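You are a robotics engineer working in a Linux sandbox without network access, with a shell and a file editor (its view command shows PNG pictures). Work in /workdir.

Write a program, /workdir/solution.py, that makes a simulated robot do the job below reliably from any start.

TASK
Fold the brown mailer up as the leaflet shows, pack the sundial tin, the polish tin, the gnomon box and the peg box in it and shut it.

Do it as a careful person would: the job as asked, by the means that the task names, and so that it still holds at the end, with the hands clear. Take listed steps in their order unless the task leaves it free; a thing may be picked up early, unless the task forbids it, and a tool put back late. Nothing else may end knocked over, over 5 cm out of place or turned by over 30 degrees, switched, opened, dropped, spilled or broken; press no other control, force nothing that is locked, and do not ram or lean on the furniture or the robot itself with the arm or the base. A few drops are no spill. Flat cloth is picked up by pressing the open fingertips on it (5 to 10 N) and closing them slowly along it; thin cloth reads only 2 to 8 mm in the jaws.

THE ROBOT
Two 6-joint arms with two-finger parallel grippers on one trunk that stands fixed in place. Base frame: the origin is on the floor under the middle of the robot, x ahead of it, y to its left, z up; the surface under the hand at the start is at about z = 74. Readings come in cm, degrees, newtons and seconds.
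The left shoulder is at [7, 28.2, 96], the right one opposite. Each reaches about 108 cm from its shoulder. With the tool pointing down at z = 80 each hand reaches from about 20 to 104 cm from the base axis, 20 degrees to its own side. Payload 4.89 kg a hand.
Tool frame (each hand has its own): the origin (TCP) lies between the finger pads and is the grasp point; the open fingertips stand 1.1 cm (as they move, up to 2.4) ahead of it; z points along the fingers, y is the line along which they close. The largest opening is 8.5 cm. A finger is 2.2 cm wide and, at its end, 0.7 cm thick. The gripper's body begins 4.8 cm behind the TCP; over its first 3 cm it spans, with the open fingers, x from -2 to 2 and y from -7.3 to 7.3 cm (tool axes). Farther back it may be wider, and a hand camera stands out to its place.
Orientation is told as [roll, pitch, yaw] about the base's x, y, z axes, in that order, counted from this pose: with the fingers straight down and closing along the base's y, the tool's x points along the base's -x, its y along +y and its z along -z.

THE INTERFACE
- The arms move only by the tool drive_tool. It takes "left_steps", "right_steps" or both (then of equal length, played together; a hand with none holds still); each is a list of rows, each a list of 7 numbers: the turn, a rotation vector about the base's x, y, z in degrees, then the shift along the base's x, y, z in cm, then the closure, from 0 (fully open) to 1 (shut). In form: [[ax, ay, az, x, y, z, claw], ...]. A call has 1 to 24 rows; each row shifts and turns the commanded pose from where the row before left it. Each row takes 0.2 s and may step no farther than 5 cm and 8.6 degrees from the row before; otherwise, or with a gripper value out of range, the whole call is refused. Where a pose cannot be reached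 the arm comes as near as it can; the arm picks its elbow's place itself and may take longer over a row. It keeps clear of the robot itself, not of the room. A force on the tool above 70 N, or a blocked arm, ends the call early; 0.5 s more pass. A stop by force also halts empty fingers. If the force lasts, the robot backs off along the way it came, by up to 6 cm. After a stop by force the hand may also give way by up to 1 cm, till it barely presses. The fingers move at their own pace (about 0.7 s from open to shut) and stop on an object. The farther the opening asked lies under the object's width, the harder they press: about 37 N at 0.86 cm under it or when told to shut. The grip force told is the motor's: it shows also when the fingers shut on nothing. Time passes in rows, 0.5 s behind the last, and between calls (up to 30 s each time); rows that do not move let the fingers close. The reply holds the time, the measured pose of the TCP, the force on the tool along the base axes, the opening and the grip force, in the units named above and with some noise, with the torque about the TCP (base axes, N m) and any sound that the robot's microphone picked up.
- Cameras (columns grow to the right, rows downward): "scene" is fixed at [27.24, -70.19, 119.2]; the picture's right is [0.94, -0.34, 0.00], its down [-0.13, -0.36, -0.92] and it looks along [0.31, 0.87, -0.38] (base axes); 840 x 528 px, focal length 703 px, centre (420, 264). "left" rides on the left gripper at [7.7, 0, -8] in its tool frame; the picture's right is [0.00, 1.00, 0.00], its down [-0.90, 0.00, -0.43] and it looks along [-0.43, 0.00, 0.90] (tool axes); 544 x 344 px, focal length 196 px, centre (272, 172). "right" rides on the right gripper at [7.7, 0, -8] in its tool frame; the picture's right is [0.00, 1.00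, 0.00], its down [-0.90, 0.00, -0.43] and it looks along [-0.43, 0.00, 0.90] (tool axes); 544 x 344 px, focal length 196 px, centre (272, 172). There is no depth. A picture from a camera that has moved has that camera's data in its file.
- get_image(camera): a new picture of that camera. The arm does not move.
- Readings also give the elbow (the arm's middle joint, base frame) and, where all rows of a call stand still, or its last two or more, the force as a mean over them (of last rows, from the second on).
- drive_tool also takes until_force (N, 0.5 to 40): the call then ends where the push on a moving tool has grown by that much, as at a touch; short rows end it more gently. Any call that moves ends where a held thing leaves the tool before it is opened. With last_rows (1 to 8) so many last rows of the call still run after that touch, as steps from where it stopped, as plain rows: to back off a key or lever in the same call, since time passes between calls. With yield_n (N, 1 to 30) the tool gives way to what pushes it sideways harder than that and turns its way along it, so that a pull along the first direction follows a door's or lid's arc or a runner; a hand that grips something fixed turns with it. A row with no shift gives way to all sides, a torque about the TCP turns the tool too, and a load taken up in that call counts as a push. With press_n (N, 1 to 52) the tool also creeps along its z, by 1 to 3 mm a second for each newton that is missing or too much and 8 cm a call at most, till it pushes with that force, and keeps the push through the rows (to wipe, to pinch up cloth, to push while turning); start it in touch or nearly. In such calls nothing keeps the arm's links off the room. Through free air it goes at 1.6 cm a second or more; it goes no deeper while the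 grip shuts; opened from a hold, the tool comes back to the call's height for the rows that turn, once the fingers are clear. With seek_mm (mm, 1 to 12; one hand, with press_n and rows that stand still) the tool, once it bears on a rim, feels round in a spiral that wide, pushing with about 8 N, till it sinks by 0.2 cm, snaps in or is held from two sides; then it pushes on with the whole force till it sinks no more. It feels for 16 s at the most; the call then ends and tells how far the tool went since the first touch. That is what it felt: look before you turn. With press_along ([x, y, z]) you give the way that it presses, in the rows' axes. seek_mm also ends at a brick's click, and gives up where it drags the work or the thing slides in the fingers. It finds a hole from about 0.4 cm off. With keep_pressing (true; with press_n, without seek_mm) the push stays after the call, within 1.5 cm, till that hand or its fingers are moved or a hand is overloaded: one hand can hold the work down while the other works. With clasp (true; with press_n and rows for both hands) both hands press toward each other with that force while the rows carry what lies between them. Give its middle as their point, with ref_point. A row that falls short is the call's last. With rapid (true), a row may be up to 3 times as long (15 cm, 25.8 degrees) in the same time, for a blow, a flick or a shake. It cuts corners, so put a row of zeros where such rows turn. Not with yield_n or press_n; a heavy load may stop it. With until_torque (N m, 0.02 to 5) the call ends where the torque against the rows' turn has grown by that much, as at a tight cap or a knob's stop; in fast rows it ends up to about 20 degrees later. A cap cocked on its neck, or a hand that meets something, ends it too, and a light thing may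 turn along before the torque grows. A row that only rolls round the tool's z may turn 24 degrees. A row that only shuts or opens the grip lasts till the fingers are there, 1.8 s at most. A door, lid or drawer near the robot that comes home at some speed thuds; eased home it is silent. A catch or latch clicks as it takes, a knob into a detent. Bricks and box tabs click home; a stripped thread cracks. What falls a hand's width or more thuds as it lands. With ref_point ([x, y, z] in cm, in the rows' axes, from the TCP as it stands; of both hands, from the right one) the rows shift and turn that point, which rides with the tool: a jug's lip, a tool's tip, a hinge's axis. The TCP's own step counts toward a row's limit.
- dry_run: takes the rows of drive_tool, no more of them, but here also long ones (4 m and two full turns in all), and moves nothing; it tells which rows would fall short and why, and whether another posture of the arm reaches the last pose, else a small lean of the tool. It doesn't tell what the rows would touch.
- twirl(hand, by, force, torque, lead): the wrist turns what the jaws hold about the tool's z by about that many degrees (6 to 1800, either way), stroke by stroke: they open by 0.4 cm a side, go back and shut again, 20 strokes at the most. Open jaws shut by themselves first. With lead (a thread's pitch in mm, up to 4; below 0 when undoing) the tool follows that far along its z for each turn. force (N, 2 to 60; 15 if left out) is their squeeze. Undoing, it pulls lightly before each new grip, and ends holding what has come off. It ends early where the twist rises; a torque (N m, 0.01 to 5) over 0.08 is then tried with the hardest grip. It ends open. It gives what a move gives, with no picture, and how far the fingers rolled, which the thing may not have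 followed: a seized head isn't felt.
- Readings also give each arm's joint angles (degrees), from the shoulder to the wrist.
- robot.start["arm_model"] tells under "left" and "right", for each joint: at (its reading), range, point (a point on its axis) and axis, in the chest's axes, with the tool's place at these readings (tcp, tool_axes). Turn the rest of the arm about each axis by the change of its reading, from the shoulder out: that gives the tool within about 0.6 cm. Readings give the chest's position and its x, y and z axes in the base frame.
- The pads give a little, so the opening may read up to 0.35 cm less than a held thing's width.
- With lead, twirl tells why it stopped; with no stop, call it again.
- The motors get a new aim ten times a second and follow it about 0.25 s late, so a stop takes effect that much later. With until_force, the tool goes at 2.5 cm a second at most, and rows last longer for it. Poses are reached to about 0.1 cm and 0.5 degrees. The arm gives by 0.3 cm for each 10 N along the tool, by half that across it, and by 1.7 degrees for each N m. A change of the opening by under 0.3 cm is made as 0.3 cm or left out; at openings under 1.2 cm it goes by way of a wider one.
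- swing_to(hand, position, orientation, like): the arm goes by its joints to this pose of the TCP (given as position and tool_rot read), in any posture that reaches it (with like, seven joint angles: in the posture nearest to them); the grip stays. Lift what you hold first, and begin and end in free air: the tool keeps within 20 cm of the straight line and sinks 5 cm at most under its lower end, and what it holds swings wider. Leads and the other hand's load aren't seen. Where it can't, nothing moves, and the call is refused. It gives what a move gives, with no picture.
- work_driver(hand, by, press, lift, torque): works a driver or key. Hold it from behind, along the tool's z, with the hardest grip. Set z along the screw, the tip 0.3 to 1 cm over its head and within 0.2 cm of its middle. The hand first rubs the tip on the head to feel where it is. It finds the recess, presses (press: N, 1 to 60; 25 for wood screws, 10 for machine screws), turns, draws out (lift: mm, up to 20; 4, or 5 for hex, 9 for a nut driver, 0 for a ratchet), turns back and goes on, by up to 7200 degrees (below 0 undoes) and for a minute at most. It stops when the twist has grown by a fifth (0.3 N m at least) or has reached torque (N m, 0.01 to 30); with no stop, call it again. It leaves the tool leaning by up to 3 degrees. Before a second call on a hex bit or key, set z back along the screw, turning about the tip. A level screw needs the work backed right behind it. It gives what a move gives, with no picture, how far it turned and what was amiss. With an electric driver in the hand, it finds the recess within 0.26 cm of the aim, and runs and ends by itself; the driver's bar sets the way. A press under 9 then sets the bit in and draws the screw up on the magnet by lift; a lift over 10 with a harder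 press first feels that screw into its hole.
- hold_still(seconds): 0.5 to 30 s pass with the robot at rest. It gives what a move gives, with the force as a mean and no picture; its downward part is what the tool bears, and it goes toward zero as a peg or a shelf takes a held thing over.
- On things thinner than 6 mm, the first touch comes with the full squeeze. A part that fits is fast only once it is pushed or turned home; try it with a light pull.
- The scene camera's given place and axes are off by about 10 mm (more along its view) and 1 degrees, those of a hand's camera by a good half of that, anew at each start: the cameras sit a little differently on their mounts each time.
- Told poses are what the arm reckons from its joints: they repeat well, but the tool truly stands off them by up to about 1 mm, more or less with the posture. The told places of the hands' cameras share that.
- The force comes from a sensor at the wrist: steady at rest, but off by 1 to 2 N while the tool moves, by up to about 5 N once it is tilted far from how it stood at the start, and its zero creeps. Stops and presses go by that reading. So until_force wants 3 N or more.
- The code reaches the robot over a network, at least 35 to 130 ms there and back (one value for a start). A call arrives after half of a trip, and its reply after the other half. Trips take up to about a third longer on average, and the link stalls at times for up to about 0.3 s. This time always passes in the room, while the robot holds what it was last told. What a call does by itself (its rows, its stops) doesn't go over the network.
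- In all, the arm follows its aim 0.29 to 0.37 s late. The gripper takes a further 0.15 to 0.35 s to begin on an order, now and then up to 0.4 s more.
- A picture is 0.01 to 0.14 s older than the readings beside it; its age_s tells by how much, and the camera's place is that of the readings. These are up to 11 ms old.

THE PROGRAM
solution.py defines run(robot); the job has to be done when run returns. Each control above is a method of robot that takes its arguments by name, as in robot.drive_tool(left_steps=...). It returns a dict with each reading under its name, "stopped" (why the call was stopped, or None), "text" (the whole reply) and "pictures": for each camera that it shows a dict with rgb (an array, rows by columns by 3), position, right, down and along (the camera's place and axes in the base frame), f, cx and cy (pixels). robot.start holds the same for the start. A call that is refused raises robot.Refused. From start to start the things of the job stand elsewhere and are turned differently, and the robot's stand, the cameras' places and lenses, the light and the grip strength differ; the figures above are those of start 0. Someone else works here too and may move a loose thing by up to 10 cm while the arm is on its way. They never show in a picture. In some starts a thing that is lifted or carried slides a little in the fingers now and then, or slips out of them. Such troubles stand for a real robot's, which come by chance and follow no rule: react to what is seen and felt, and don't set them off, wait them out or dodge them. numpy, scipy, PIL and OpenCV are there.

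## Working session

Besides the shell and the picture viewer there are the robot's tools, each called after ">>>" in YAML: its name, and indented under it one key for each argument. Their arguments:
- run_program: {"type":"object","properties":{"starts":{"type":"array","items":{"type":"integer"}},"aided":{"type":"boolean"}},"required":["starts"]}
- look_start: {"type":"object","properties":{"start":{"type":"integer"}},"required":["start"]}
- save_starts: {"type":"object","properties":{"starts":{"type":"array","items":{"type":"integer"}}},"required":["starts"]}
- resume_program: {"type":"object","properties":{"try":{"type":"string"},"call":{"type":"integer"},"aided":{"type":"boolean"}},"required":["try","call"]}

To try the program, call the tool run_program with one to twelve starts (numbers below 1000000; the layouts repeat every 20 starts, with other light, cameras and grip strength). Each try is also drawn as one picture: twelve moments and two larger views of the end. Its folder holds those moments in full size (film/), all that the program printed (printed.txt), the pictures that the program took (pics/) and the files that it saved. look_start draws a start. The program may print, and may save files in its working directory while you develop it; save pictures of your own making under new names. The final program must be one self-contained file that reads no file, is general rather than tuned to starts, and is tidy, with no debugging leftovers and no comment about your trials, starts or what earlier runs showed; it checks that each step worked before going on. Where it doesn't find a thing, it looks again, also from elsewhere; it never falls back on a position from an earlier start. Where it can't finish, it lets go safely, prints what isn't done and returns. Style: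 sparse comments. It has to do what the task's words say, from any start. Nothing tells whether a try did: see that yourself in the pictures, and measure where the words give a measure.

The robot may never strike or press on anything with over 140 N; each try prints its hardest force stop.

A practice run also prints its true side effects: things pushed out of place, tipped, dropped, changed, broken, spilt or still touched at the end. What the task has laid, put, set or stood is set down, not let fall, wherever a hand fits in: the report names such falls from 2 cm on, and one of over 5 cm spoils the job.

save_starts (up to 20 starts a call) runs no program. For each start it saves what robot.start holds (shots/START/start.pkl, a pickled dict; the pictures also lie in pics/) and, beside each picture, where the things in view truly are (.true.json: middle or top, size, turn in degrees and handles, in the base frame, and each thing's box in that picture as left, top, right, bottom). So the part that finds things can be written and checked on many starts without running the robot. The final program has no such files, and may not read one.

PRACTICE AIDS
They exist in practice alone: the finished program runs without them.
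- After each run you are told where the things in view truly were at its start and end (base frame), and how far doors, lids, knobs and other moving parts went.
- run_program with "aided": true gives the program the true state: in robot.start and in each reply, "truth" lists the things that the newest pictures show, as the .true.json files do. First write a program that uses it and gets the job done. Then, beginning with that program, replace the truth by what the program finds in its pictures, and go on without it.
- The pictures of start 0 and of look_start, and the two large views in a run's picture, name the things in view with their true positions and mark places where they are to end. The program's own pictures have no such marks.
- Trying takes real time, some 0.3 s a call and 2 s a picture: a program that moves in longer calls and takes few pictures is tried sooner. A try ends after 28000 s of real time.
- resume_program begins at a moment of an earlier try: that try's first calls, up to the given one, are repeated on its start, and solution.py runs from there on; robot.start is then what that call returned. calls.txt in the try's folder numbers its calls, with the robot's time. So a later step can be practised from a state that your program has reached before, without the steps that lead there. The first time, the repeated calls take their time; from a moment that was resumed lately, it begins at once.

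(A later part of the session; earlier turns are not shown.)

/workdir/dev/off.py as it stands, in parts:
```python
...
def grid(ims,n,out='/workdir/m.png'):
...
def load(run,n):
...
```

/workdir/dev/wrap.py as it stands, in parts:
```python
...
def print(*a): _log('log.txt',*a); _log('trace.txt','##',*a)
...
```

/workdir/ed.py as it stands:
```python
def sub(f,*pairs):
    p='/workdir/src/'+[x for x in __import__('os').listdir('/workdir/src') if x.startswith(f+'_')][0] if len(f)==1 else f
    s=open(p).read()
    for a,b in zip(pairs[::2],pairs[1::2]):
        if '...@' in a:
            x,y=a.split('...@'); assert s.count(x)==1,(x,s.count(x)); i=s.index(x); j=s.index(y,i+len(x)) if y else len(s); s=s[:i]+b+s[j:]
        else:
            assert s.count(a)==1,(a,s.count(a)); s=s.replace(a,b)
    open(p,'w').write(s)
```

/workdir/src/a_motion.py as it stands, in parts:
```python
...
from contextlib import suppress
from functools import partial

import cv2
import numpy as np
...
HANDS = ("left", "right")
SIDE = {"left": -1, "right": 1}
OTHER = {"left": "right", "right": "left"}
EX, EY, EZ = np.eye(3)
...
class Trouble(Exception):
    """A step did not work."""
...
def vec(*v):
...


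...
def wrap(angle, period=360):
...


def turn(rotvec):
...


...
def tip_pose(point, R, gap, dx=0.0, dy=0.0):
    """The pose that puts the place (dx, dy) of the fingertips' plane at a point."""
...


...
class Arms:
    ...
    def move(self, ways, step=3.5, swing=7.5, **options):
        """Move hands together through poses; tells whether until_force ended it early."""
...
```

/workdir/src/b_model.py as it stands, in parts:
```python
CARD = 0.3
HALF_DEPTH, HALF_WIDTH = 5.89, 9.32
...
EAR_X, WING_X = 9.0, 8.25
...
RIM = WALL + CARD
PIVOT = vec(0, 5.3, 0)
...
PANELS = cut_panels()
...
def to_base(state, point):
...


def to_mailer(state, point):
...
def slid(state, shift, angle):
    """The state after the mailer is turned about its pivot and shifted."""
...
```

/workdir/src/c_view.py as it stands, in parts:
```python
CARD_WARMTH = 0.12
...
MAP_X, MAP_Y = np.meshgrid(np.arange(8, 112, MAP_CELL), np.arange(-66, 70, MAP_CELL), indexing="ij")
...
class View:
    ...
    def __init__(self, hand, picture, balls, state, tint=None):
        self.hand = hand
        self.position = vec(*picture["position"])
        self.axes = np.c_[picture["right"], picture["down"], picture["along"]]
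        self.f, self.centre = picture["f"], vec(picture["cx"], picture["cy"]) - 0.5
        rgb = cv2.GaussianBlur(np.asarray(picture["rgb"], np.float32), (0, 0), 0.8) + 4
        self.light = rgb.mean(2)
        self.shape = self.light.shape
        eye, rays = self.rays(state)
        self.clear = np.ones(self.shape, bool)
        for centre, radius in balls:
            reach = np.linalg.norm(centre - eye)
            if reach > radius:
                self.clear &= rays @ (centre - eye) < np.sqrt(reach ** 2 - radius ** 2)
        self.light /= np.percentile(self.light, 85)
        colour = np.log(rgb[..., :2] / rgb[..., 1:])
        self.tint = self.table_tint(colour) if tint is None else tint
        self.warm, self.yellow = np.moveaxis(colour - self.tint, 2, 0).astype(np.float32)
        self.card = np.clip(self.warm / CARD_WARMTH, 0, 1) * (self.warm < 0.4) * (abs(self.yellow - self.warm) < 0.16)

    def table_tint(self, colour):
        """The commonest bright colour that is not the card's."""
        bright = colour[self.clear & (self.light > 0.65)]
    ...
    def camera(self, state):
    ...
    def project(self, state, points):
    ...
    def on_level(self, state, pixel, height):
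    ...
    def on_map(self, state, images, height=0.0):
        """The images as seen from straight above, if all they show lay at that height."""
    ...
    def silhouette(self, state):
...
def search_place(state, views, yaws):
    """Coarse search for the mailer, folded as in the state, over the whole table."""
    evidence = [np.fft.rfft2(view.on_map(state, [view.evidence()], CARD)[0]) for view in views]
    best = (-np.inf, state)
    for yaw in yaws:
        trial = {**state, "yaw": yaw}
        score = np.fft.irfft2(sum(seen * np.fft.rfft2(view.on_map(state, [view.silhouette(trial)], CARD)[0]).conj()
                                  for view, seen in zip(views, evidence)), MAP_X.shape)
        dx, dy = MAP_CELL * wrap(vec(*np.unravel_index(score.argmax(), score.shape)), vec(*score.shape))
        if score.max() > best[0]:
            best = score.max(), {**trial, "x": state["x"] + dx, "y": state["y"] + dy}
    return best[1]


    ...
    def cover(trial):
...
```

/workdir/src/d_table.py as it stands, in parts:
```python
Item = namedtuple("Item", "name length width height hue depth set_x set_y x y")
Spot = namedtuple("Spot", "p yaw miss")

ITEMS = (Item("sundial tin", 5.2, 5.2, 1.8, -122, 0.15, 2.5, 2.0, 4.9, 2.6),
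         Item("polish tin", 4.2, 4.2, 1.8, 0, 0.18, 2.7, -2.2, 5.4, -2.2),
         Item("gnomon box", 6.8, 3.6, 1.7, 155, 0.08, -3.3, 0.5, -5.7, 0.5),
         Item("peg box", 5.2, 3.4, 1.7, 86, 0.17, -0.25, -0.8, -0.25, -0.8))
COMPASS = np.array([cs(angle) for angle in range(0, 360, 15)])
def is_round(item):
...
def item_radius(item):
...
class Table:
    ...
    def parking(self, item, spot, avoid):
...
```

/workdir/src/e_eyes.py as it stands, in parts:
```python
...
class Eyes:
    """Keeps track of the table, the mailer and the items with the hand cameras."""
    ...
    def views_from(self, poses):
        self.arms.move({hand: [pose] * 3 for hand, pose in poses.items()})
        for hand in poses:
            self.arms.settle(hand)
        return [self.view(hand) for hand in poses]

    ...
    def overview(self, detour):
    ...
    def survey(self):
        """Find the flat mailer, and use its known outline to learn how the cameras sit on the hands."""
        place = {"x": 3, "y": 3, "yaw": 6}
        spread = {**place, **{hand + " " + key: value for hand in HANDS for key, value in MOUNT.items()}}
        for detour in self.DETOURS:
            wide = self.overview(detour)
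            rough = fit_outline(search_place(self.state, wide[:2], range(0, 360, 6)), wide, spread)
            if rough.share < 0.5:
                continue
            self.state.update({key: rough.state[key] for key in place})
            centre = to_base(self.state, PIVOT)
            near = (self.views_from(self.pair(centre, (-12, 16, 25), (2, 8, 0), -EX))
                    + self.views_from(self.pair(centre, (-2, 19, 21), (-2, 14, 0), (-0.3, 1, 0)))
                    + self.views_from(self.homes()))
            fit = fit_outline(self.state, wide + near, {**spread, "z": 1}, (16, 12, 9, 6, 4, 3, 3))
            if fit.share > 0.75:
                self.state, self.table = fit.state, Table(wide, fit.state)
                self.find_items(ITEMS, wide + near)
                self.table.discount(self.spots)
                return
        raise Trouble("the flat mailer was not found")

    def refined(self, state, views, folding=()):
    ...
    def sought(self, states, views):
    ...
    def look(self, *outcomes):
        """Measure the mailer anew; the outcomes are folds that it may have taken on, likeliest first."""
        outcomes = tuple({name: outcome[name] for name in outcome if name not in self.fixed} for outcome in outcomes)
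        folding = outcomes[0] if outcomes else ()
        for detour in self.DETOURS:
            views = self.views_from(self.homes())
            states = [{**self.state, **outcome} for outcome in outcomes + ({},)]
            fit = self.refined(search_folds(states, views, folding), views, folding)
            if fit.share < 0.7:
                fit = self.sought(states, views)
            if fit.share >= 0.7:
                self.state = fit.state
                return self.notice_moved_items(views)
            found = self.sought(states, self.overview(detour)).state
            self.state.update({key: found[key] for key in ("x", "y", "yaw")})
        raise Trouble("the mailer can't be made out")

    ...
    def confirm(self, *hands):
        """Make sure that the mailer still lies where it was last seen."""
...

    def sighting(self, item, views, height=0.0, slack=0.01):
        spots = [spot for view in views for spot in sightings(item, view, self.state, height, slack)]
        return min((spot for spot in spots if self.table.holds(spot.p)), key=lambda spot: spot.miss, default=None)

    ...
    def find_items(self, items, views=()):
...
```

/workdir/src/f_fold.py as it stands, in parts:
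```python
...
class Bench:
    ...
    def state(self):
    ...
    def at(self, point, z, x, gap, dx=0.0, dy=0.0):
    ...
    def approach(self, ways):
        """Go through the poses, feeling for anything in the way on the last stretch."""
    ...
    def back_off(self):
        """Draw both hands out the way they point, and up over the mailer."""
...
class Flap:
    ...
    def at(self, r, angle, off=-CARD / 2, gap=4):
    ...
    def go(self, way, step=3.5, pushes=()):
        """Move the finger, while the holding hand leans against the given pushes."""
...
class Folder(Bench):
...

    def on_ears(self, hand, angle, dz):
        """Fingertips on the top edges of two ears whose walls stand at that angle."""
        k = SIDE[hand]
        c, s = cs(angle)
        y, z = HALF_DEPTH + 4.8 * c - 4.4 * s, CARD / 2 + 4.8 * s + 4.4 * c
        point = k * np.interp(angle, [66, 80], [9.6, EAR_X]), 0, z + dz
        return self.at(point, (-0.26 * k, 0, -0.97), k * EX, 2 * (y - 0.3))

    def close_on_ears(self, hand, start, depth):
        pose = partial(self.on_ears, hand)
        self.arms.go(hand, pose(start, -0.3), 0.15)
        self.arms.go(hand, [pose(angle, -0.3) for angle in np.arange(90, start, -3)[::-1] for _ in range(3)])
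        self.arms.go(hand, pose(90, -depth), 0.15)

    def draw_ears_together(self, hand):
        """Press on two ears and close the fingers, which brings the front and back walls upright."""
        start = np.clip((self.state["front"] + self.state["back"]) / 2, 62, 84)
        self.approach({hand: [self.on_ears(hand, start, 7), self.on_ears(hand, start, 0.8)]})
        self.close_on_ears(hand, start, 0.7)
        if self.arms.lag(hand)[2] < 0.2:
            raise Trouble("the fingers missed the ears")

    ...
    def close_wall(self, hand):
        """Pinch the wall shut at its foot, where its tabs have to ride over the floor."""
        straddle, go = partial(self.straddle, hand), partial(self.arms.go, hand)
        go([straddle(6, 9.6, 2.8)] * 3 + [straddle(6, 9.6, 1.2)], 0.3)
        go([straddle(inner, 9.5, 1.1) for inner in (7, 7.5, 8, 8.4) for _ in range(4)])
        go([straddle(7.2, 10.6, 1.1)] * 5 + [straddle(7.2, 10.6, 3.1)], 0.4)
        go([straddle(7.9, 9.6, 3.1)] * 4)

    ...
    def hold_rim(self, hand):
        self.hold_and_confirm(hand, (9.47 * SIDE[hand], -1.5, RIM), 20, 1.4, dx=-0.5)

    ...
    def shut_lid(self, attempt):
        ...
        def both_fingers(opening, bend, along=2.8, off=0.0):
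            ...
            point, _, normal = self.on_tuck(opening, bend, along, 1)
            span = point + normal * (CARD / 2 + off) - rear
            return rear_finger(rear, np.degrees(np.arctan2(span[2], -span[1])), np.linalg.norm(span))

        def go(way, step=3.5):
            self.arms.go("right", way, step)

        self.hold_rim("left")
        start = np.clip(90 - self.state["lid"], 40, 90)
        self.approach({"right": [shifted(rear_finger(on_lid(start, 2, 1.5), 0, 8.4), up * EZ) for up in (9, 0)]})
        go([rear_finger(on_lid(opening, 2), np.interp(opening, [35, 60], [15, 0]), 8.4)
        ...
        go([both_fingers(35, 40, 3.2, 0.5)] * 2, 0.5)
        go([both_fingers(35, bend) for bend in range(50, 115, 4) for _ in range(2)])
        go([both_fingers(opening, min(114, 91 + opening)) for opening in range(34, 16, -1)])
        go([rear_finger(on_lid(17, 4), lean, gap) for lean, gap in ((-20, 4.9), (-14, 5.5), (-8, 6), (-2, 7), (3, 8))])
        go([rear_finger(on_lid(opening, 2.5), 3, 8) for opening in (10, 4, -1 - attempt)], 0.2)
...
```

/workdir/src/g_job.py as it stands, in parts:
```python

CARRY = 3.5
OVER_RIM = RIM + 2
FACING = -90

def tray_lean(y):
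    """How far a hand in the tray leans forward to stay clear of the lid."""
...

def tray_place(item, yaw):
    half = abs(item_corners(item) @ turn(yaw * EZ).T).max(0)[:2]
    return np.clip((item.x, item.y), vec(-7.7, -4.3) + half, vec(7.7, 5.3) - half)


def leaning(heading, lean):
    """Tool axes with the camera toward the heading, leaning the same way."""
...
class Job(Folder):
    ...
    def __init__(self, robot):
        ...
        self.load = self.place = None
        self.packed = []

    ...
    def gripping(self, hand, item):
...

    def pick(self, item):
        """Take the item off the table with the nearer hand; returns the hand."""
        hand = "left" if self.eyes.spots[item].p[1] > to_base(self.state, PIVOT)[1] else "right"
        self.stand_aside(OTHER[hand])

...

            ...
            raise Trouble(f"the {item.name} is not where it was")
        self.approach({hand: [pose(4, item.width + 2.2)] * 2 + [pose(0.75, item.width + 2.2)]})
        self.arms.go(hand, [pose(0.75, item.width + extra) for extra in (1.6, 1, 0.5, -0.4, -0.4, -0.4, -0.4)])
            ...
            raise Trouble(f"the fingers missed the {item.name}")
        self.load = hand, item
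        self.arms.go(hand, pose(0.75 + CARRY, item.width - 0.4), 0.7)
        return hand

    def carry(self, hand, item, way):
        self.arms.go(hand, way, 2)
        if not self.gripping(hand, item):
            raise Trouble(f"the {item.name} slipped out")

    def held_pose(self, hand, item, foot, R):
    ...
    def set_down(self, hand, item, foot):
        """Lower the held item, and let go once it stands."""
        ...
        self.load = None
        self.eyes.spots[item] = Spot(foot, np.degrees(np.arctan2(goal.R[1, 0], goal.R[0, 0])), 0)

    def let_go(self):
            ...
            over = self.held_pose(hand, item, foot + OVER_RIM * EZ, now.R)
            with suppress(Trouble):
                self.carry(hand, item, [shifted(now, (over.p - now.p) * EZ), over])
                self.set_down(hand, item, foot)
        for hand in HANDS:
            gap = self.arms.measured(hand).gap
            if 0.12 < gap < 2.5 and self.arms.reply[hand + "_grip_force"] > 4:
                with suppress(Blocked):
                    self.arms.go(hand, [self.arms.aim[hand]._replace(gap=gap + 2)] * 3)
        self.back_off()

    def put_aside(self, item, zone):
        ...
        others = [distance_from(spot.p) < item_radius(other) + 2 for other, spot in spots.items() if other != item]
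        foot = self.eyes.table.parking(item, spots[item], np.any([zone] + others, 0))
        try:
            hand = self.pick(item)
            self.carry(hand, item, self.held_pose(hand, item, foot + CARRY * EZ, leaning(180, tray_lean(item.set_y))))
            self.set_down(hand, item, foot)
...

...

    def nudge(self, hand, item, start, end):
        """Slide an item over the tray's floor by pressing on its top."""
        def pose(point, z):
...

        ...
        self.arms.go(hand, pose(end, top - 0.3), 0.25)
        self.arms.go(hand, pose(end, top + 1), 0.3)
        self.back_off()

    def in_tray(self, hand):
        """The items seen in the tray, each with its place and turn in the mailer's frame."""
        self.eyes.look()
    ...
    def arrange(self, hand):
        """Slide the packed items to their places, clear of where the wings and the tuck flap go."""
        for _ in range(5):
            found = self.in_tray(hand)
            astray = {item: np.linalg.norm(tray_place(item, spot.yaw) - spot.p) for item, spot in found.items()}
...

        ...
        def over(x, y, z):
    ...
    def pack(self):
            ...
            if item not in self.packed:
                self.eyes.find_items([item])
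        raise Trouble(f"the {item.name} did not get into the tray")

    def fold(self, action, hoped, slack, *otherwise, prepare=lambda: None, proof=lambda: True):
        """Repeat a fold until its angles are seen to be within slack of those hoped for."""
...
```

```bash
cd /workdir; ./G 046_start3 | grep "look" | awk '$1>=740 && $1<=1300' | cut -c1-130; ./G 046_start1 | grep "look" | awk '$1>=940 && $1<=1400' | cut -c1-100 | awk 'NR%2'; ./G 046_start1 trace | awk '$1>=1215 && $1<=1360' | grep -v "sight\|views_from\|back_off\|stand_aside" | cut -c1-150 | head -40
```

```text
759 look c334 [0.91, 0.83] (53.8,0.4,-87.5) err(-0.06,0.02,-0.5) 
783 look c347 [0.85] (53.8,0.5,-87.5) err(-0.07,0.05,-0.5) 
823 look c368 [0.85, 0.86] (53.8,0.4,-87.5) err(-0.05,0.04,-0.5) 
847 look c381 [0.83] (53.8,0.4,-87.6) err(-0.06,0.00,-0.6) 
890 look c402 [0.84, 0.83] (53.8,0.6,-87.7) err(-0.10,0.02,0.3) 
914 look c415 [0.81] (53.9,1.8,-87.7) err(-0.03,0.04,0.3) 
938 look c428 [0.82] (53.9,2.6,-87.8) err(-0.03,0.02,0.2) 
961 look c441 [0.84] (53.9,3.4,-87.8) err(-0.05,0.04,0.2) 
985 look c454 [0.81] (54.0,4.1,-87.8) err(-0.10,0.01,0.2) 
1053 look c491 [0.1, 0.07, 0.01, 0.83, 0.88] (49.3,4.7,-60.2) err(0.02,0.00,-0.2) lid4/2
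1077 look c504 [0.85] (48.9,5.2,-60.3) err(-0.05,0.01,-0.3) 
1102 look c517 [0.89] (48.6,5.6,-60.2) err(0.02,0.05,-0.2) 
1126 look c530 [0.9] (48.3,6.1,-60.2) err(-0.01,0.00,-0.2) 
1150 look c543 [0.89] (48.0,6.5,-60.0) err(-0.01,0.01,-0.0) 
956 look c417 [0.87, 0.86] (58.5,0.6,-88.1) err(0.03,-0.03,-0.1) 
1005 look c443 [0.85] (58.6,2.5,-88.2) err(-0.04,-0.00,-0.2) 
1054 look c469 [0.83] (58.6,3.4,-88.2) err(-0.01,-0.08,-0.2) 
1134 look c510 [0.82] (58.7,4.2,-88.6) err(0.03,-0.07,0.4) 
1181 look c536 [0.85] (58.8,4.8,-88.7) err(0.03,-0.07,0.3) 
1268 look c583 [0.86, 0.86] (58.9,5.4,-88.8) err(-0.04,-0.08,0.2) 
1334 look c629 [0.81] (58.9,5.5,-89.0) err(-0.03,-0.05,0.0) 
1215 c554 approach |l[-4.68 1.57 4.63] F[1 -1 2] g1.31 
1217 c555 nudge |l[-4.66 1.57 2.62] F[0 0 2] g1.31 
1219 c556 nudge |l[-4.67 1.58 2.27] F[-1 -1 6] g1.31 
1221 c557 nudge |l[-5.59 1.54 2.29] F[3 -1 6] g1.31 
1222 c558 nudge |l[-5.69 1.53 3.34] F[0 0 1] g1.31 
1236 c567 pick |l[-26.97 14.41 25.33] F[1 0 2] g8.5 
1239 c570 approach |l[-27.1 14.6 4.48] F[2 -1 1] g5.63 
1241 c571 approach |l[-27.1 14.6 1.22] F[1 -1 1] g5.63 
1244 c572 pick |l[-27.07 14.64 0.78] F[1 -1 1] g3.37 G12 
1246 c573 pick |l[-27.08 14.63 4.28] F[1 0 1] g3.37 G11 
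1248 c574 carry |l[-27.11 -1.98 4.25] F[1 0 1] g3.37 G11 
1252 c576 carry |l[-0.27 -0.71 8.85] F[1 -1 1] g3.37 G11 
1258 c577 set_down |l[-0.34 -0.72 2.17] F[1 -1 1] g3.37 G11 
1261 c578 set_down |l[-0.33 -0.71 1.08] F[1 0 2] g3.37 G11 stopped in row 14 (left hand): the force on the tool changed by as muc
1263 c579 set_down |l[-0.33 -0.73 1.17] F[1 0 2] g4.19 |r[29.69 -4.33 26.04] F[0 -1 0] g8.5 
1263 ## set peg box [58.06 5.41 74.3] [58.1, 5.5, 75.1]
1268 ## look c583 [0.86, 0.86] (58.9,5.4,-88.8) err(-0.04,-0.08,0.2) 
1278 ## tray sun[5.2 2.5]e0.1 pol[5.7 -2.3]e0.0 gno[-5.3 0.5]e0.1y-2
1290 c598 pick |r[0.17 -1.08 25.23] F[0 0 1] g8.5 
1297 c605 approach |r[-0.13 -0.64 4.29] F[1 0 1] g5.63 
1299 c606 approach |r[-0.15 -0.63 2.] F[0 0 1] g5.63 stopped in row 7 (right hand): the force on the tool changed by as muc
1299 ## Packing the peg box: something is in the way.
1305 ## look c610 [0.83] (58.9,5.4,-88.9) err(-0.02,-0.07,0.1) 
1310 ## tray sun[5.2 2.5]e0.1 pol[5.8 -2.3]e0.2 gno[-5.5 0.5]e0.1y-3
1322 c621 pick |r[0.25 -1.19 25.2] F[0 0 1] g8.5 
1326 c624 approach |r[0.04 -0.63 4.38] F[0 0 1] g5.63 
1328 c625 approach |r[-0.01 -0.59 1.45] F[1 -2 6] g5.63 
1328 ## Packing the peg box: something is in the way.
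1334 ## look c629 [0.81] (58.9,5.5,-89.0) err(-0.03,-0.05,0.0) 
1340 ## tray sun[5.2 2.5]e0.1 pol[5.8 -2.3]e0.1 gno[-5.5 0.5]e0.1y-4
1352 c640 pick |r[0.27 -1.24 25.17] F[1 0 1] g8.5 
1355 c643 approach |r[0.01 -0.77 4.34] F[1 0 1] g5.63 
1358 c644 approach |r[0.01 -0.77 1.45] F[1 0 3] g5.63 stopped in row 7 (right hand): the force on the tool changed by as muc
1358 ## Packing the peg box: something is in the way.
```

View /workdir/runs/046_start3/film.png

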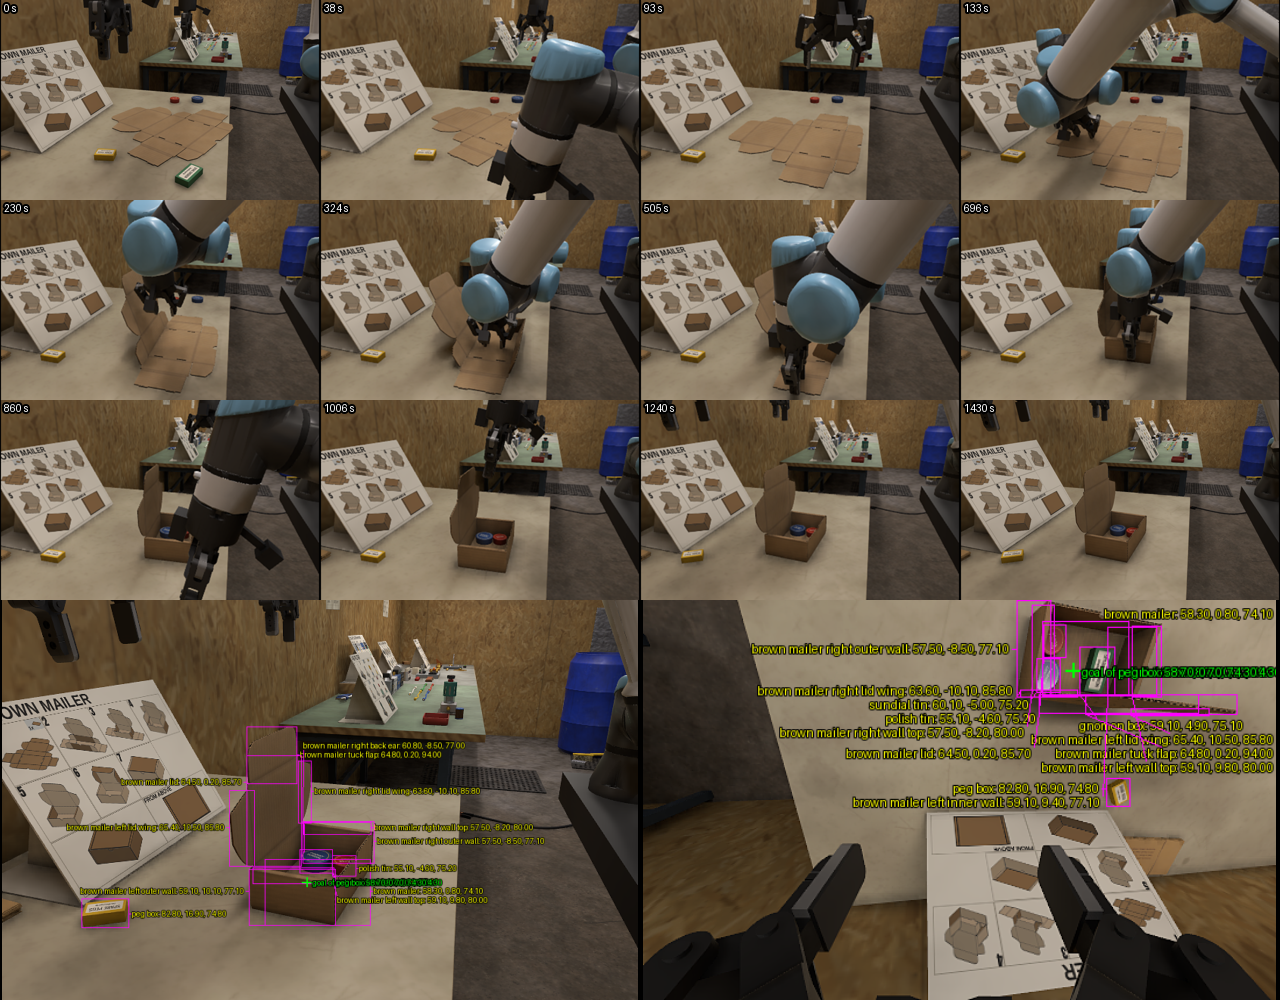

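```bash
cd /workdir && ./G 046_start0 trace | awk '$1>=690 && $1<=792' | grep -v "approach\|roll_over" | cut -c1-130 | head -34; ls runs/046_start3/v5[78]* runs/046_start1/v5[89]* runs/046_start7/v[34]9* | xargs -n1 basename | tr '\n' ' '; grep "sight polish tin 1" runs/046_start7/trace.txt | head -0; grep -n -B1 "sight polish tin 1 None" runs/046_start7/trace.txt | grep views_from | sed -n 1,6p | cut -c1-60
```

```text
711 c317 close_wall |r[7.82 -1. 1.32] F[-1 -1 2] g3.59 ri=52 
713 c318 close_wall |r[8.44 -0.97 1.33] F[2 0 1] g2.35 G14 rs=91 ri=72 lo=47 lbe=87 stopped in row 7 (right hand): the held thing 
716 c319 close_wall |l[-8.96 0.07 4.59] F[1 0 12] g2.35 |r[8.83 -0.94 1.3] F[1 0 7] g1.32 G11 rs=70 ri=105 
719 c320 close_wall |r[8.78 -0.99 3.07] F[0 0 0] g3.35 
720 c321 close_wall |r[8.7 -0.97 3.06] F[0 0 0] g1.67 
722 c322 seat_tabs |r[8.99 -0.97 3.03] F[3 1 1] g0.92 G36 lfe=89 ri=111 lbe=89 
726 c323 seat_tabs |r[8.99 -0.95 2.99] F[4 -2 7] g0.92 G37 
727 c324 seat_tabs |r[8.65 -0.95 2.61] F[-1 0 0] g3.51 ro=88 ri=85 
730 c325 close_wall |r[7.68 -0.97 1.1] F[-1 0 1] g3.51 ri=82 
732 c326 close_wall |r[8.4 -1.04 1.] F[-1 0 0] g2.05 lfe=93 rs=73 ri=97 lbe=93 stopped in row 8 (right hand): the held thing left 
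735 c327 close_wall |l[-8.97 0.02 4.52] F[1 -1 11] g2.48 |r[8.84 -0.96 1.11] F[-4 1 0] g1.11 G3 ro=90 lfe=91 rs=70 ri=108 lbe=90 
738 c328 close_wall |r[8.92 -0.97 3.14] F[0 0 0] g3.4 
739 c329 close_wall |r[8.73 -0.93 3.08] F[0 0 0] g1.73 
742 c330 lock_side |l[-8.95 -0.03 5.71] F[1 1 -1] g3.83 lfe=82 lbe=83 
744 c331 close_on_ears |l[-8.94 0.03 5.39] F[0 0 7] g3.83 lo=44 
746 c332 close_on_ears |l[-8.95 0.06 4.94] F[1 0 10] g2.35 lo=38 
747 c333 close_on_ears |l[-8.96 0.06 4.93] F[1 0 10] g2.35 
749 c334 seat_tabs |r[9. -0.92 3.08] F[0 1 0] g0.92 G37 rs=74 ri=106 
753 c335 seat_tabs |r[8.98 -0.93 2.97] F[1 -1 7] g0.92 G37 
754 c336 seat_tabs |r[8.77 -0.96 2.64] F[0 0 0] g3.51 rs=76 ri=103 
757 c337 close_wall |r[7.79 -1.01 1.14] F[0 1 0] g3.51 
761 c338 close_wall |r[8.88 -1. 0.98] F[0 0 0] g1.11 
764 c339 close_wall |r[8.93 -0.97 3.04] F[0 0 0] g3.43 
765 c340 close_wall |r[8.74 -0.91 2.96] F[1 0 0] g1.73 lfe=84 
768 c341 lock_side |l[-8.92 0.04 5.7] F[1 0 0] g3.83 lfe=81 rs=78 ri=101 
770 c342 close_on_ears |l[-8.96 0.07 5.35] F[1 1 6] g3.89 
772 c343 close_on_ears |l[-8.94 0.04 4.93] F[1 -1 9] g2.27 lo=34 
774 c344 close_on_ears |l[-8.97 0.03 4.83] F[1 -1 14] g2.27 lo=30 
775 c345 seat_tabs |r[8.96 -0.95 2.97] F[-1 0 0] g0.97 G36 lfe=83 
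779 c346 seat_tabs |r[8.98 -0.96 2.89] F[1 -2 13] g0.97 G37 
780 c347 seat_tabs |r[8.74 -0.99 2.51] F[0 0 0] g3.51 rs=80 
782 c348 lock_side |r[8.77 -0.95 8.63] F[0 0 0] g3.51 
790 c351 hold |r[8.89 0.08 6.07] F[0 -4 25] g4.21 G5 rs=90 ri=91 heard: click, click
791 c352 back_off |l[-9.91 -0.01 7.81] F[0 0 -1] g2.27 |r[9.04 0.03 8.55] F[0 1 0] g4.05 stopped in row 4 (right hand): the held t
v582.pkl v583.pkl v586.pkl v588.pkl v590.pkl v592.pkl v593.pkl v595.pkl v596.pkl v578.pkl v579.pkl v581.pkl v582.pkl v584.pkl v585.pkl v589.pkl v393.pkl v394.pkl v397.pkl v492.pkl v493.pkl v496.pkl v498.pkl v499.pkl 445-922 c400 views_from |r[30.18 10.59 10.21] F[-1 -1  2] g8
447-923 c402 views_from |r[27.23 10.82 10.21] F[0 0 1] g8.5 
449-925 c404 views_from |r[33.21 10.36 10.2 ] F[-1 -1  1] g8
472-948 c421 views_from |r[30.21 10.51 10.04] F[ 0 -1  2] g8
474-950 c423 views_from |r[27.2  10.77 10.08] F[ 0 -2  2] g8
476-952 c425 views_from |r[33.25 10.33 10.07] F[ 0 -1  2] g8
```

```bash
cd /workdir; for s in 0 1 3 5 6 7; do echo "-- $s"; ./G 046_start$s trace | awk '/STEP 7/,/STEP 8/' | grep "close_on_ears\|seat_tabs" | awk '/close_on/{n++; if(!s) l=l" "$0} /seat_tabs/{s++; if(s<=2) print}END{print l}' | sed 's/[0-9]* c[0-9]* close_on_ears |l//g; s/l[fb]e=[0-9]* //g; s/lw=[-0-9]* //g; s/lid=[-0-9]* //g' | cut -c1-260; done
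cat > dev/q.py <<'E'
exec(open('/workdir/dev/off.py').read())
ims=[]
for run,n,it in (('046_start1',586,ITEMS[3]),('046_start1',588,ITEMS[3]),('046_start7',401,ITEMS[1])):
    view,s,T=load(run,n); t=T[it.name]; item=it
    hue = np.degrees(np.arctan2(view.yellow, view.warm))
    mask = (abs(wrap(hue - item.hue)) < 25) & (np.hypot(view.warm, view.yellow) > item.depth) & (view.light > 0.08)
    im=(255*(view.rgb[...,::-1]/255.)**.6).astype('uint8'); im2=im.copy(); im2[mask]=(255,0,255)
    c,r=view.project(s,vec(*t['centre'])).astype(int); r=max(r,40)
    for i in (im,im2): ims.append(cv2.resize(i[r-40:r+40,c-45:c+45],None,fx=3,fy=3,interpolation=cv2.INTER_NEAREST))
    print(np.percentile(np.hypot(view.warm,view.yellow)[r-15:r+15,c-10:c+10][mask[r-15:r+15,c-10:c+10]],[10,50,90]))
grid(ims,6)
E
python3 dev/q.py
```

```text
-- 0
722 c322 seat_tabs |r[8.99 -0.97 3.03] F[3 1 1] g0.92 G36 ri=111 
726 c323 seat_tabs |r[8.99 -0.95 2.99] F[4 -2 7] g0.92 G37 
 [-9.6 0.04 6.17] F[0 0 2] g7.32  [-9.1 -0.02 5.07] F[1 0 4] g2.83 front=86 back=86  [-9.1 -0.02 4.87] F[0 0 5] g2.32 front=89 back=88  [-9.06 0.13 4.7] F[1 0 10] g2.35 front=91 
-- 1
640 c268 seat_tabs |r[9.04 -1.03 3.17] F[-1 1 1] g0.92 G29 
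644 c269 seat_tabs |r[9.02 -1.04 3.12] F[1 -2 12] g0.92 G30 
 [-9.61 -0.08 6.24] F[-1 -1 4] g7.52  [-8.95 -0.04 5.09] F[0 -2 7] g2.75 front=87 back=86  [-8.93 -0. 4.93] F[0 -2 7] g2.29 front=89 back=88  [-8.99 0.02 4.72] F[1 -2 11] g2.29 front=91 back=90 
-- 3
613 c264 seat_tabs |r[9.08 -1.01 3.11] F[1 0 2] g1.45 G24 ri=95 
617 c265 seat_tabs |r[9.07 -1.01 3.09] F[3 -2 13] g1.36 G22 ri=99 rs=73 
 [-9.62 0.1 6.22] F[0 0 4] g7.35  [-9.02 0.09 5.09] F[0 -1 6] g2.83 back=87 front=88  [-9.01 0.13 4.93] F[0 -1 6] g2.31 back=89  [-9.03 0.19 4.71] F[-1 0 11] g2.35 front=91 
-- 5
606 c254 seat_tabs |r[8.99 -0.92 3.08] F[-2 -1 0] g0.92 G35 
609 c255 seat_tabs |r[9. -0.9 3.06] F[0 -2 10] g0.92 G35 
 [-9.59 -0.02 6.22] F[0 0 3] g7.39  [-8.99 -0.04 5.1] F[-1 0 6] g2.88 front=85 back=85  [-9.01 -0.05 4.92] F[0 0 5] g2.39  [-8.97 -0.05 4.71] F[0 -1 9] g2.52 front=88 back=88 
-- 6
671 c283 seat_tabs |r[9.13 -1.01 3.16] F[0 0 0] g0.92 G33 ri=110 
674 c284 seat_tabs |r[9.14 -1.02 3.07] F[0 -2 10] g0.95 G32 rs=78 ri=102 
 [-9.62 -0.01 6.21] F[0 -1 1] g7.45  [-9.04 -0.03 5.09] F[0 -2 5] g2.75 front=85 back=85  [-9.05 -0.03 4.91] F[0 -1 5] g2.24 front=87 back=87  [-9.01 0.02 4.7] F[0 -1 9] g2.24 front=90 back=89 
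-- 7
706 c301 seat_tabs |r[9.05 -1.01 3.05] F[3 -1 4] g0.92 G22 ri=110 rs=70 ro=90 
709 c302 seat_tabs |r[9.04 -0.93 2.77] F[2 1 6] g0.92 G23 
 [-9.63 -0.08 6.21] F[0 -1 2] g7.25  [-9.08 -0.11 5.15] F[-1 -2 5] g2.8 back=83 front=85  [-9.07 -0.12 4.9] F[-1 -2 6] g2.27 back=86 front=89  [-9.05 0.01 4.69] F[0 -2 9] g2.32 back=88 front=91 
[0.27 0.55 0.66]
[0.25 0.61 0.88]
[0.77 0.92 1.05]
```

View /workdir/m.png

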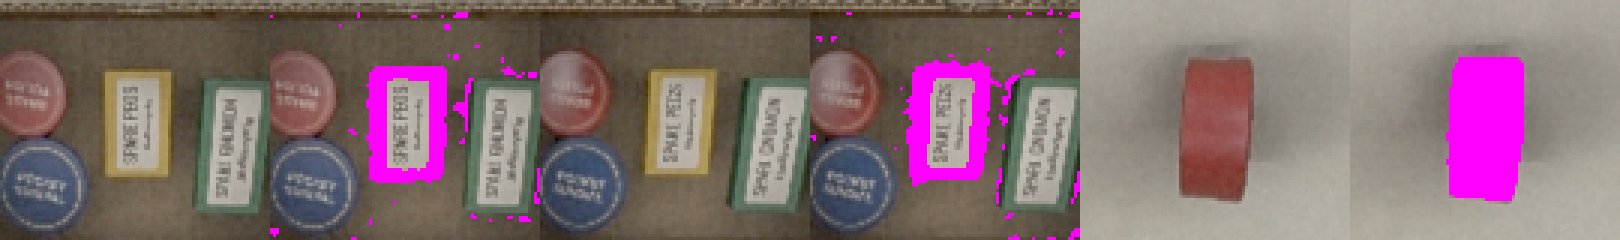

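```bash
cd /workdir && python3 - <<'E'
from ed import sub
sub('d','''Spot = namedtuple("Spot", "p yaw miss")''','''Spot = namedtuple("Spot", "p yaw miss on_edge", defaults=(0, False))''',
'''def item_corners(item):...@def map_mask''','''def item_corners(item, on_edge=False):
    ring = COMPASS if is_round(item) else np.array([(1, 1), (1, -1), (-1, -1), (-1, 1)])
    corners = np.array([(x * item.length / 2, y * item.width / 2, z) for x, y in ring for z in (0, item.height)])
    return corners[:, [0, 2, 1]] + vec(0, -item.height, item.width) / 2 if on_edge else corners


def patches(item, view):
    """How far each patch of the item's colour reaches in the picture, all round the compass."""
    hue = np.degrees(np.arctan2(view.yellow, view.warm))
    depth = np.hypot(view.warm, view.yellow) * (abs(wrap(hue - item.hue)) < 25) * (view.light > 0.08)
    for least in (item.depth, 2 * item.depth):
        mask = cv2.morphologyEx((depth > least).astype(np.uint8), cv2.MORPH_CLOSE, np.ones((5, 5), np.uint8))
        for contour in cv2.findContours(mask, cv2.RETR_EXTERNAL, cv2.CHAIN_APPROX_NONE)[0]:
            if contour.min() > 0 and (contour + 1 < view.shape[::-1]).all():
                yield (contour[:, 0] @ COMPASS.T).max(0) + 0.5


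def sightings(item, view, state, height=0.0):
    """Patches of the item's colour and shape, taking its foot to be at that height."""
    def misses(v, corners, extent):
        pixels = view.project(state, corners @ turn(v[2] * EZ).T + (v[0], v[1], state["z"] + height))
        return np.r_[(pixels @ COMPASS.T).max(0) + v[3] - extent, 2 * v[3]]

    eye, axes = view.camera(state)
    for extent in patches(item, view):
        middle = view.on_level(state, 2 * extent @ COMPASS / len(COMPASS), height + item.height / 2)
        scale = (middle - eye) @ axes[:, 2] / view.f
        if not 0.6 < extent.mean() * scale / item_radius(item) < 1.6:
            continue
        for on_edge in (False, True):
            fits = [least_squares(misses, np.r_[middle[:2], yaw, 0], loss="soft_l1", max_nfev=25,
                                  args=(item_corners(item, on_edge), extent))
                    for yaw in ((0, 60, 120) if on_edge or not is_round(item) else (0,))]
            fit = min(fits, key=lambda one: one.cost)
            miss = np.sqrt(np.mean(fit.fun ** 2)) * scale + 0.08 * on_edge
            if miss < 0.28:
                yield Spot(vec(*fit.x[:2], state["z"] + height), fit.x[2], miss + scale, on_edge)
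            if miss < 0.1:
                break


''')
sub('e','''    def sighting(self, item, views, height=0.0, slack=0.01):
        spots = [spot for view in views for spot in sightings(item, view, self.state, height, slack)]''','''    def sighting(self, item, views, height=0.0):
        spots = [spot for view in views for spot in sightings(item, view, self.state, height)]''')
E
cat > dev/q.py <<'E'
exec(open('/workdir/dev/off.py').read())
for run,ns,it,h in (('046_start1',(586,588,590),ITEMS[3],CARD),('046_start7',(401,403,405,28,29,31,32),ITEMS[1],0)):
  for n in ns:
    view,s,T=load(run,n); t=T[it.name]; t0=time.time()
    print(n,[(np.round((sp.p-t['centre'])[:2],2).tolist(),round(wrap(sp.yaw,180)),round(float(sp.miss),2),sp.on_edge) for sp in sightings(it,view,s,h)],round(time.time()-t0,2))
e=Eyes(None)
for ns in ((578,579),(581,582,584,585),(481,482)):
    try: L=[load('046_start3',n) for n in ns]
    except Exception as x: print(x); continue
    vs=[l[0] for l in L]; e.state=s=L[0][1]; m=L[-1][2]['brown mailer']; e.fixed|={n for n in PANELS if s[n]>85}
    print('from',round(s['x'],1),round(s['y'],1),round(wrap(s['yaw'])),'true',m['centre'],m['yaw'])
    for i in range(3):
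        t0=time.time(); s=search_place(s,vs,s['yaw']+np.arange(-48,49,6)); f=e.refined(s,vs); print(' ',round(s['x'],1),round(s['y'],1),round(wrap(s['yaw'])),round(f.share,2),round(time.time()-t0,1))
E
python3 dev/q.py
```

```text
586 [([0.02, 0.0], -1, 0.26, False)] 0.11
588 [([0.04, 0.02], 1, 0.25, False)] 0.13
590 [([0.03, -0.03], 2, 0.25, False)] 0.12
401 [([0.22, -0.11], -4, 0.23, True), ([0.23, -0.09], -3, 0.25, True)] 0.05
403 [([0.2, -0.12], -4, 0.26, True), ([0.21, -0.15], -5, 0.26, True)] 0.05
405 [([0.19, -0.1], -3, 0.23, True), ([0.19, -0.07], -3, 0.25, True)] 0.05
28 [([0.61, -1.34], 39, 0.4, False), ([0.14, 0.0], 0, 0.4, True), ([0.65, -1.35], -82, 0.38, False), ([0.18, -0.0], 0, 0.41, True)] 0.05
29 [([0.58, -0.36], 7, 0.49, False), ([0.13, -0.07], -3, 0.39, True), ([0.6, -0.38], -53, 0.5, False), ([0.15, -0.11], -3, 0.41, True)] 0.07
31 [([0.4, -1.52], -37, 0.42, False), ([0.19, 0.13], -1, 0.38, True), ([0.41, -1.54], 8, 0.41, False), ([0.2, 0.11], 0, 0.41, True)] 0.09
32 [([0.13, -0.05], -2, 0.39, True), ([0.16, -0.07], -2, 0.41, True)] 0.05
from 48.0 6.5 -60 true [58.3, 0.8, 74.1] -95.0
  71.2 -3.1 -102 0.09 0.2
  59.2 1.3 -108 0.88 0.2
  59.2 0.5 -96 0.87 0.2
from 48.0 6.5 -60 true [58.3, 0.8, 74.1] -95.0
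  97.6 37.3 -60 0.19 0.4
  101.6 27.3 -96 0.41 0.4
  101.6 27.7 -96 0.41 0.4
from 54.0 4.1 -88 true [49.3, 4.7, 74.1] -60.0
  39.2 5.7 -76 0.01 0.2
  59.2 11.3 -64 0.13 0.2
  35.2 -0.3 -40 0.0 0.2
```

```bash
cd /workdir && python3 - <<'E'
from ed import sub
sub('a','from functools import partial\n','from functools import partial\nfrom itertools import product\n')
sub('c','''        self.card = np.clip(self.warm / CARD_WARMTH, 0, 1) * (self.warm < 0.4) * (abs(self.yellow - self.warm) < 0.16)
''','''        card = np.clip(self.warm / CARD_WARMTH, 0, 1) * (self.warm < 0.4) * (abs(self.yellow - self.warm) < 0.16)
        # From -1 (surely not card) to 1 (surely card).
        self.evidence = (2 * card - 1) * self.clear * np.clip(self.light * 2.5 - 0.5, 0, 1)
''','''    def evidence(self):...@    def match_edges''','',
'''def search_place(state, views, yaws):...@    best = (-np.inf''','''def search_table(state, views):
    """Coarse search for the flat blank over the whole table."""
    evidence = [np.fft.rfft2(view.on_map(state, [view.evidence], CARD)[0]) for view in views]
''','for yaw in yaws:','for yaw in range(0, 360, 6):',
'''def search_folds(...@def first_state''','''def cover(views, state):
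    return sum(view.evidence[view.silhouette(state) > 0].sum() for view in views)


def search_nearby(state, views):
    """The place nearby where the mailer, folded as in the state, covers the card best."""
    for count, step in ((4, 4), (2, 1.5), (2, 0.6)):
        grid = product(range(-count, count + 1), repeat=3)
        state = max([slid(state, step * vec(i, j, 0), 3 * step * k) for i, j, k in grid], key=partial(cover, views))
    return state


def search_folds(states, views, names):
    """Of the states, the one that covers the card best, with the named folds tried at other angles too."""
    def tuned(state):
        for name in names:
            angles = [state[name] + by for by in range(-96, 97, 6) if -20 <= state[name] + by <= 105]
            best = max(angles, key=lambda angle: cover(views, {**state, name: angle}) - 2 * abs(angle - state[name]))
            state = {**state, name: best}
        return state

    return max(enumerate(map(tuned, states)), key=lambda ranked: cover(views, ranked[1]) - 60 * ranked[0])[1]


''')
sub('e','search_place(self.state, wide[:2], range(0, 360, 6))','search_table(self.state, wide[:2])',
'''        yaws = self.state["yaw"] + np...@
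    def look''','''        return max((self.refined(search_nearby(state, views), views) for state in states), key=lambda fit: fit.share)
''','''            found = self.sought(states, self.overview(detour)).state
            self.state.update({key: found[key] for key in ("x", "y", "yaw")})
''','''            fit = self.sought(states, self.overview(detour))
            if fit.share > 0.5:
                self.state.update({key: fit.state[key] for key in ("x", "y", "yaw")})
''','''        self.arms.move({hand: [pose] * 3 for hand, pose in poses.items()})
''','''        with suppress(Blocked):
            self.arms.move({hand: [pose] * 3 for hand, pose in poses.items()})
''')
sub('f','''    def on_ears(self, hand, angle, dz):''','''    def on_ears(self, hand, angle, dz, out=0.6):''',
'''        point = k * np.interp(angle, [66, 80], [9.6, EAR_X]), 0, z + dz
        return self.at(point, (''','''        return self.at((k * (EAR_X + out), 0, z + dz), (''',
'''        self.arms.go(hand, [pose(angle, -0.3) for angle in np.arange(90, start, -3)[::-1] for _ in range(3)])
        self.arms.go(hand, pose(90, -depth), 0.15)''','''        angles = np.arange(90, start, -3)[::-1].repeat(3)
        self.arms.go(hand, [pose(angle, -0.3, max(0, 0.6 - 0.06 * row)) for row, angle in enumerate(angles)])
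        self.arms.go(hand, pose(90, -depth, 0), 0.15)''','self.close_on_ears(hand, start, 0.7)','self.close_on_ears(hand, start, 0.6)',
'for inner in (7, 7.5, 8, 8.4) for _ in range(4)]','for inner in (7, 7.5, 8, 8.5, 8.5) for _ in range(4)]',
'RIM), 20, 1.4, dx=-0.5)','RIM), 20, 1.15, dx=-0.5)',
'''for bend in range(50, 115, 4) for _ in range(2)])
        go([both_fingers(opening, min(114, 91 + opening)) for opening in range(34, 16, -1)])''','''for bend in range(50, peak + 1, 4) for _ in range(2)])
        go([both_fingers(opening, peak - max(0, 23 - opening)) for opening in range(34, 16, -1)])''',
'start = np.clip(90 - self.state["lid"], 40, 90)','start, peak = np.clip(90 - self.state["lid"], 40, 90), 122 + 4 * attempt',
'((-20, 4.9), (-14, 5.5)','((-22, 4.4), (-20, 4.9), (-14, 5.5)')
sub('g','''        self.approach({hand: [pose(4, item.width + 2.2)]''','''        if spot.on_edge:
            self.lay_flat(hand, item, spot)
            raise Trouble(f"the {item.name} stood on its edge")
        self.approach({hand: [pose(4, item.width + 2.2)]''',
'''    def pick(self, item):''','''    def lay_flat(self, hand, item, spot):
        """Tip an item that stands on its edge over, toward the mailer and the middle of the table."""
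        R = leaning(180 + wrap(spot.yaw, 180), 0)
        way = R[:, 1] * np.sign(R[:, 1] @ (to_base(self.state, PIVOT) - spot.p))

        def pose(along, up):
            return tip_pose(spot.p + along * way + (item.width - 1.1 + up) * EZ, R, 0)

        self.approach({hand: [pose(-3.2, 6)] * 4 + [pose(-3.2, 0)]})
        self.arms.go(hand, pose(1.5, 0), 0.3)

    def pick(self, item):''',
'''        self.load = hand, item
        self.arms.go(hand, pose(0.75 + CARRY, item.width - 0.4), 0.7)
''','''        self.load, self.trail = (hand, item), [pose(0.75 + CARRY, item.width - 0.4)]
        self.arms.go(hand, self.trail, 0.5)
''','''        self.arms.go(hand, way, 2)
        if not self.gripping(hand, item):
            raise Trouble(f"the {item.name} slipped out")
''','''        for pose in way:
            self.arms.go(hand, pose, 1.5)
            if not self.gripping(hand, item):
                raise Trouble(f"the {item.name} slipped out")
            self.trail.append(pose)
''','self.packed = []','self.trail, self.packed = [], []',
'''            foot, now = self.eyes.spots[item].p, self.arms.aim[hand]...@        for hand in HANDS:
            gap''','''            with suppress(Trouble):
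                self.carry(hand, item, self.trail[::-1])
                self.set_down(hand, item, self.eyes.spots[item].p)
''','''        foot = self.eyes.table.parking(item, spots[item], np.any([zone] + others, 0))
''','''        behind = abs(MAP_Y - self.place[1]) < 20
        foot = self.eyes.table.parking(item, spots[item], np.any([zone, behind] + others, 0))
''','''self.carry(hand, item, self.held_pose(hand, item, foot + CARRY * EZ, leaning(180, tray_lean(item.set_y))))''',
'''R = leaning(180, tray_lean(item.set_y))
            self.carry(hand, item, [self.held_pose(hand, item, foot + CARRY * EZ, R)])''',
''', goal.R[0, 0])), 0)''',''', goal.R[0, 0])))''',
'''        k, out = SIDE[hand], abs(to_mailer...@        self.set_down(hand, item, to_base''','''        k, (x, y, _) = SIDE[hand], to_mailer(self.state, self.eyes.spots[item].p)
        self.carry(hand, item, [over(k * max(24, k * x), y, CARRY), over(24 * k, min(y, -2), CARRY)])
        self.eyes.confirm(OTHER[hand])
        self.carry(hand, item, [over(16 * k, -2, CARRY), over(15 * k, -2, OVER_RIM), over(item.set_x, item.set_y, OVER_RIM)])
''','''        hand = "left" if self.eyes.spots[item].p[1] > to_base(self.state, PIVOT)[1] else "right"''','''        hand = "left" if self.eyes.spots[item].p[1] > self.place[1] else "right"''',
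'''    def nudge(self, hand, item, start, end):
        """Slide an item over the tray's floor by pressing on its top."""''','''    def push_out(self, hand, item, spot, end):
        """Push an item toward a side wall with the back of a finger."""
        def pose(x, z):
            R = self.axes @ leaning(-90, tray_lean(spot.p[1]))
            return tip_pose(to_base(self.state, (x - k * (half_extent(item, spot.yaw)[0] + 1.25), spot.p[1], z)), R, 0)

        k = np.sign(end[0])
        self.approach({hand: [pose(spot.p[0] - 0.5 * k, z) for z in (20, RIM + 1, 3, 1)]})
        self.arms.go(hand, [pose(end[0], 1), pose(end[0] - 0.5 * k, 1)], 0.2)

    def drag(self, hand, item, start, end):
        """Slide an item over the tray's floor by pressing on its top."""''',
'''        self.arms.go(hand, pose(end, top + 1), 0.3)
        self.back_off()
''','''        self.arms.go(hand, pose(end, top + 1), 0.3)

    def within_tray(self, spot):
        return (abs(to_mailer(self.state, spot.p)[:2]) < (HALF_WIDTH, HALF_DEPTH)).all()
''','''                place = spot and to_mailer...@            if all(item in found''','''                if spot and self.within_tray(spot):
                    found.setdefault(item, Spot(to_mailer(self.state, spot.p)[:2], spot.yaw - self.state["yaw"]))
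''','''        for _ in range(5):
            found = self.in_tray(hand)...@    def put_in''','''        for _ in range(4):
            found = self.in_tray(hand)
            self.packed = list(found)
            ways = {item: tray_place(item, spot.yaw) - spot.p for item, spot in found.items()}
            item = max(ways, key=lambda one: np.linalg.norm(ways[one]), default=None)
            if not item or np.linalg.norm(ways[item]) < 0.55:
                return
            spot, way = found[item], ways[item]
            if not is_round(item) and way[0] * np.sign(item.x) > 0.3 and abs(spot.p[0] + way[0]) > 3:
                self.push_out(hand, item, spot, spot.p + way)
            else:
                self.drag(hand, item, spot.p, spot.p + way)
            self.back_off()

''','''                self.eyes.find_items([item])
        raise Trouble(f"the {item.name} did not get''','''                self.eyes.find_items([item])
                if self.within_tray(self.eyes.spots[item]):
                    self.packed.append(item)
        raise Trouble(f"the {item.name} did not get''',
'''def tray_place(item, yaw):
    half = abs(item_corners(item) @ turn(yaw * EZ).T).max(0)[:2]
''','''def half_extent(item, yaw):
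    return abs(item_corners(item) @ turn(yaw * EZ).T).max(0)[:2]


def tray_place(item, yaw):
    half = half_extent(item, yaw)
''','CARRY = 3.5\nOVER_RIM = RIM + 2\n','CARRY = 2.6\nOVER_RIM = RIM + 1.5\n')
E
cat > dev/q.py <<'E'
exec(open('/workdir/dev/off.py').read())
e=Eyes(None)
for ns in ((578,579),(581,582,584,585),(481,482)):
    L=[load('046_start3',n) for n in ns]
    vs=[l[0] for l in L]; e.state=s=L[0][1]; m=L[-1][2]['brown mailer']; e.fixed|={n for n in PANELS if s[n]>85}
    t0=time.time(); f=e.sought([s],vs); s=f.state; print(m['centre'],m['yaw'],round(s['x'],1),round(s['y'],1),round(wrap(s['yaw'])),round(f.share,2),round(time.time()-t0,1))
E
python3 dev/q.py; ./B; sed -n '/    def pack(/,/    def fold(/p' src/g_job.py
```

```text
[58.3, 0.8, 74.1] -95.0 58.4 0.8 -95 0.87 1.7
[58.3, 0.8, 74.1] -95.0 58.3 0.8 -95 0.75 3.3
[49.3, 4.7, 74.1] -60.0 49.3 4.7 -60 0.88 1.7
    def pack(self):
        for _ in range(4 * len(ITEMS)):
            left = [item for item in ITEMS if item not in self.packed]
            if not left:
                return
            item, hand = left[0], "left" if left[0].x < 0 else "right"
            for action in (partial(self.put_in, item), partial(self.arrange, hand)):
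                try:
                    action()
                except Trouble as trouble:
                    print(f"Packing the {item.name}: {trouble}.")
                    self.let_go()
            if item not in self.packed:
                self.eyes.find_items([item])
                if self.within_tray(self.eyes.spots[item]):
                    self.packed.append(item)
        raise Trouble(f"the {item.name} did not get into the tray")

    def fold(self, action, hoped, slack, *otherwise, prepare=lambda: None, proof=lambda: True):
```

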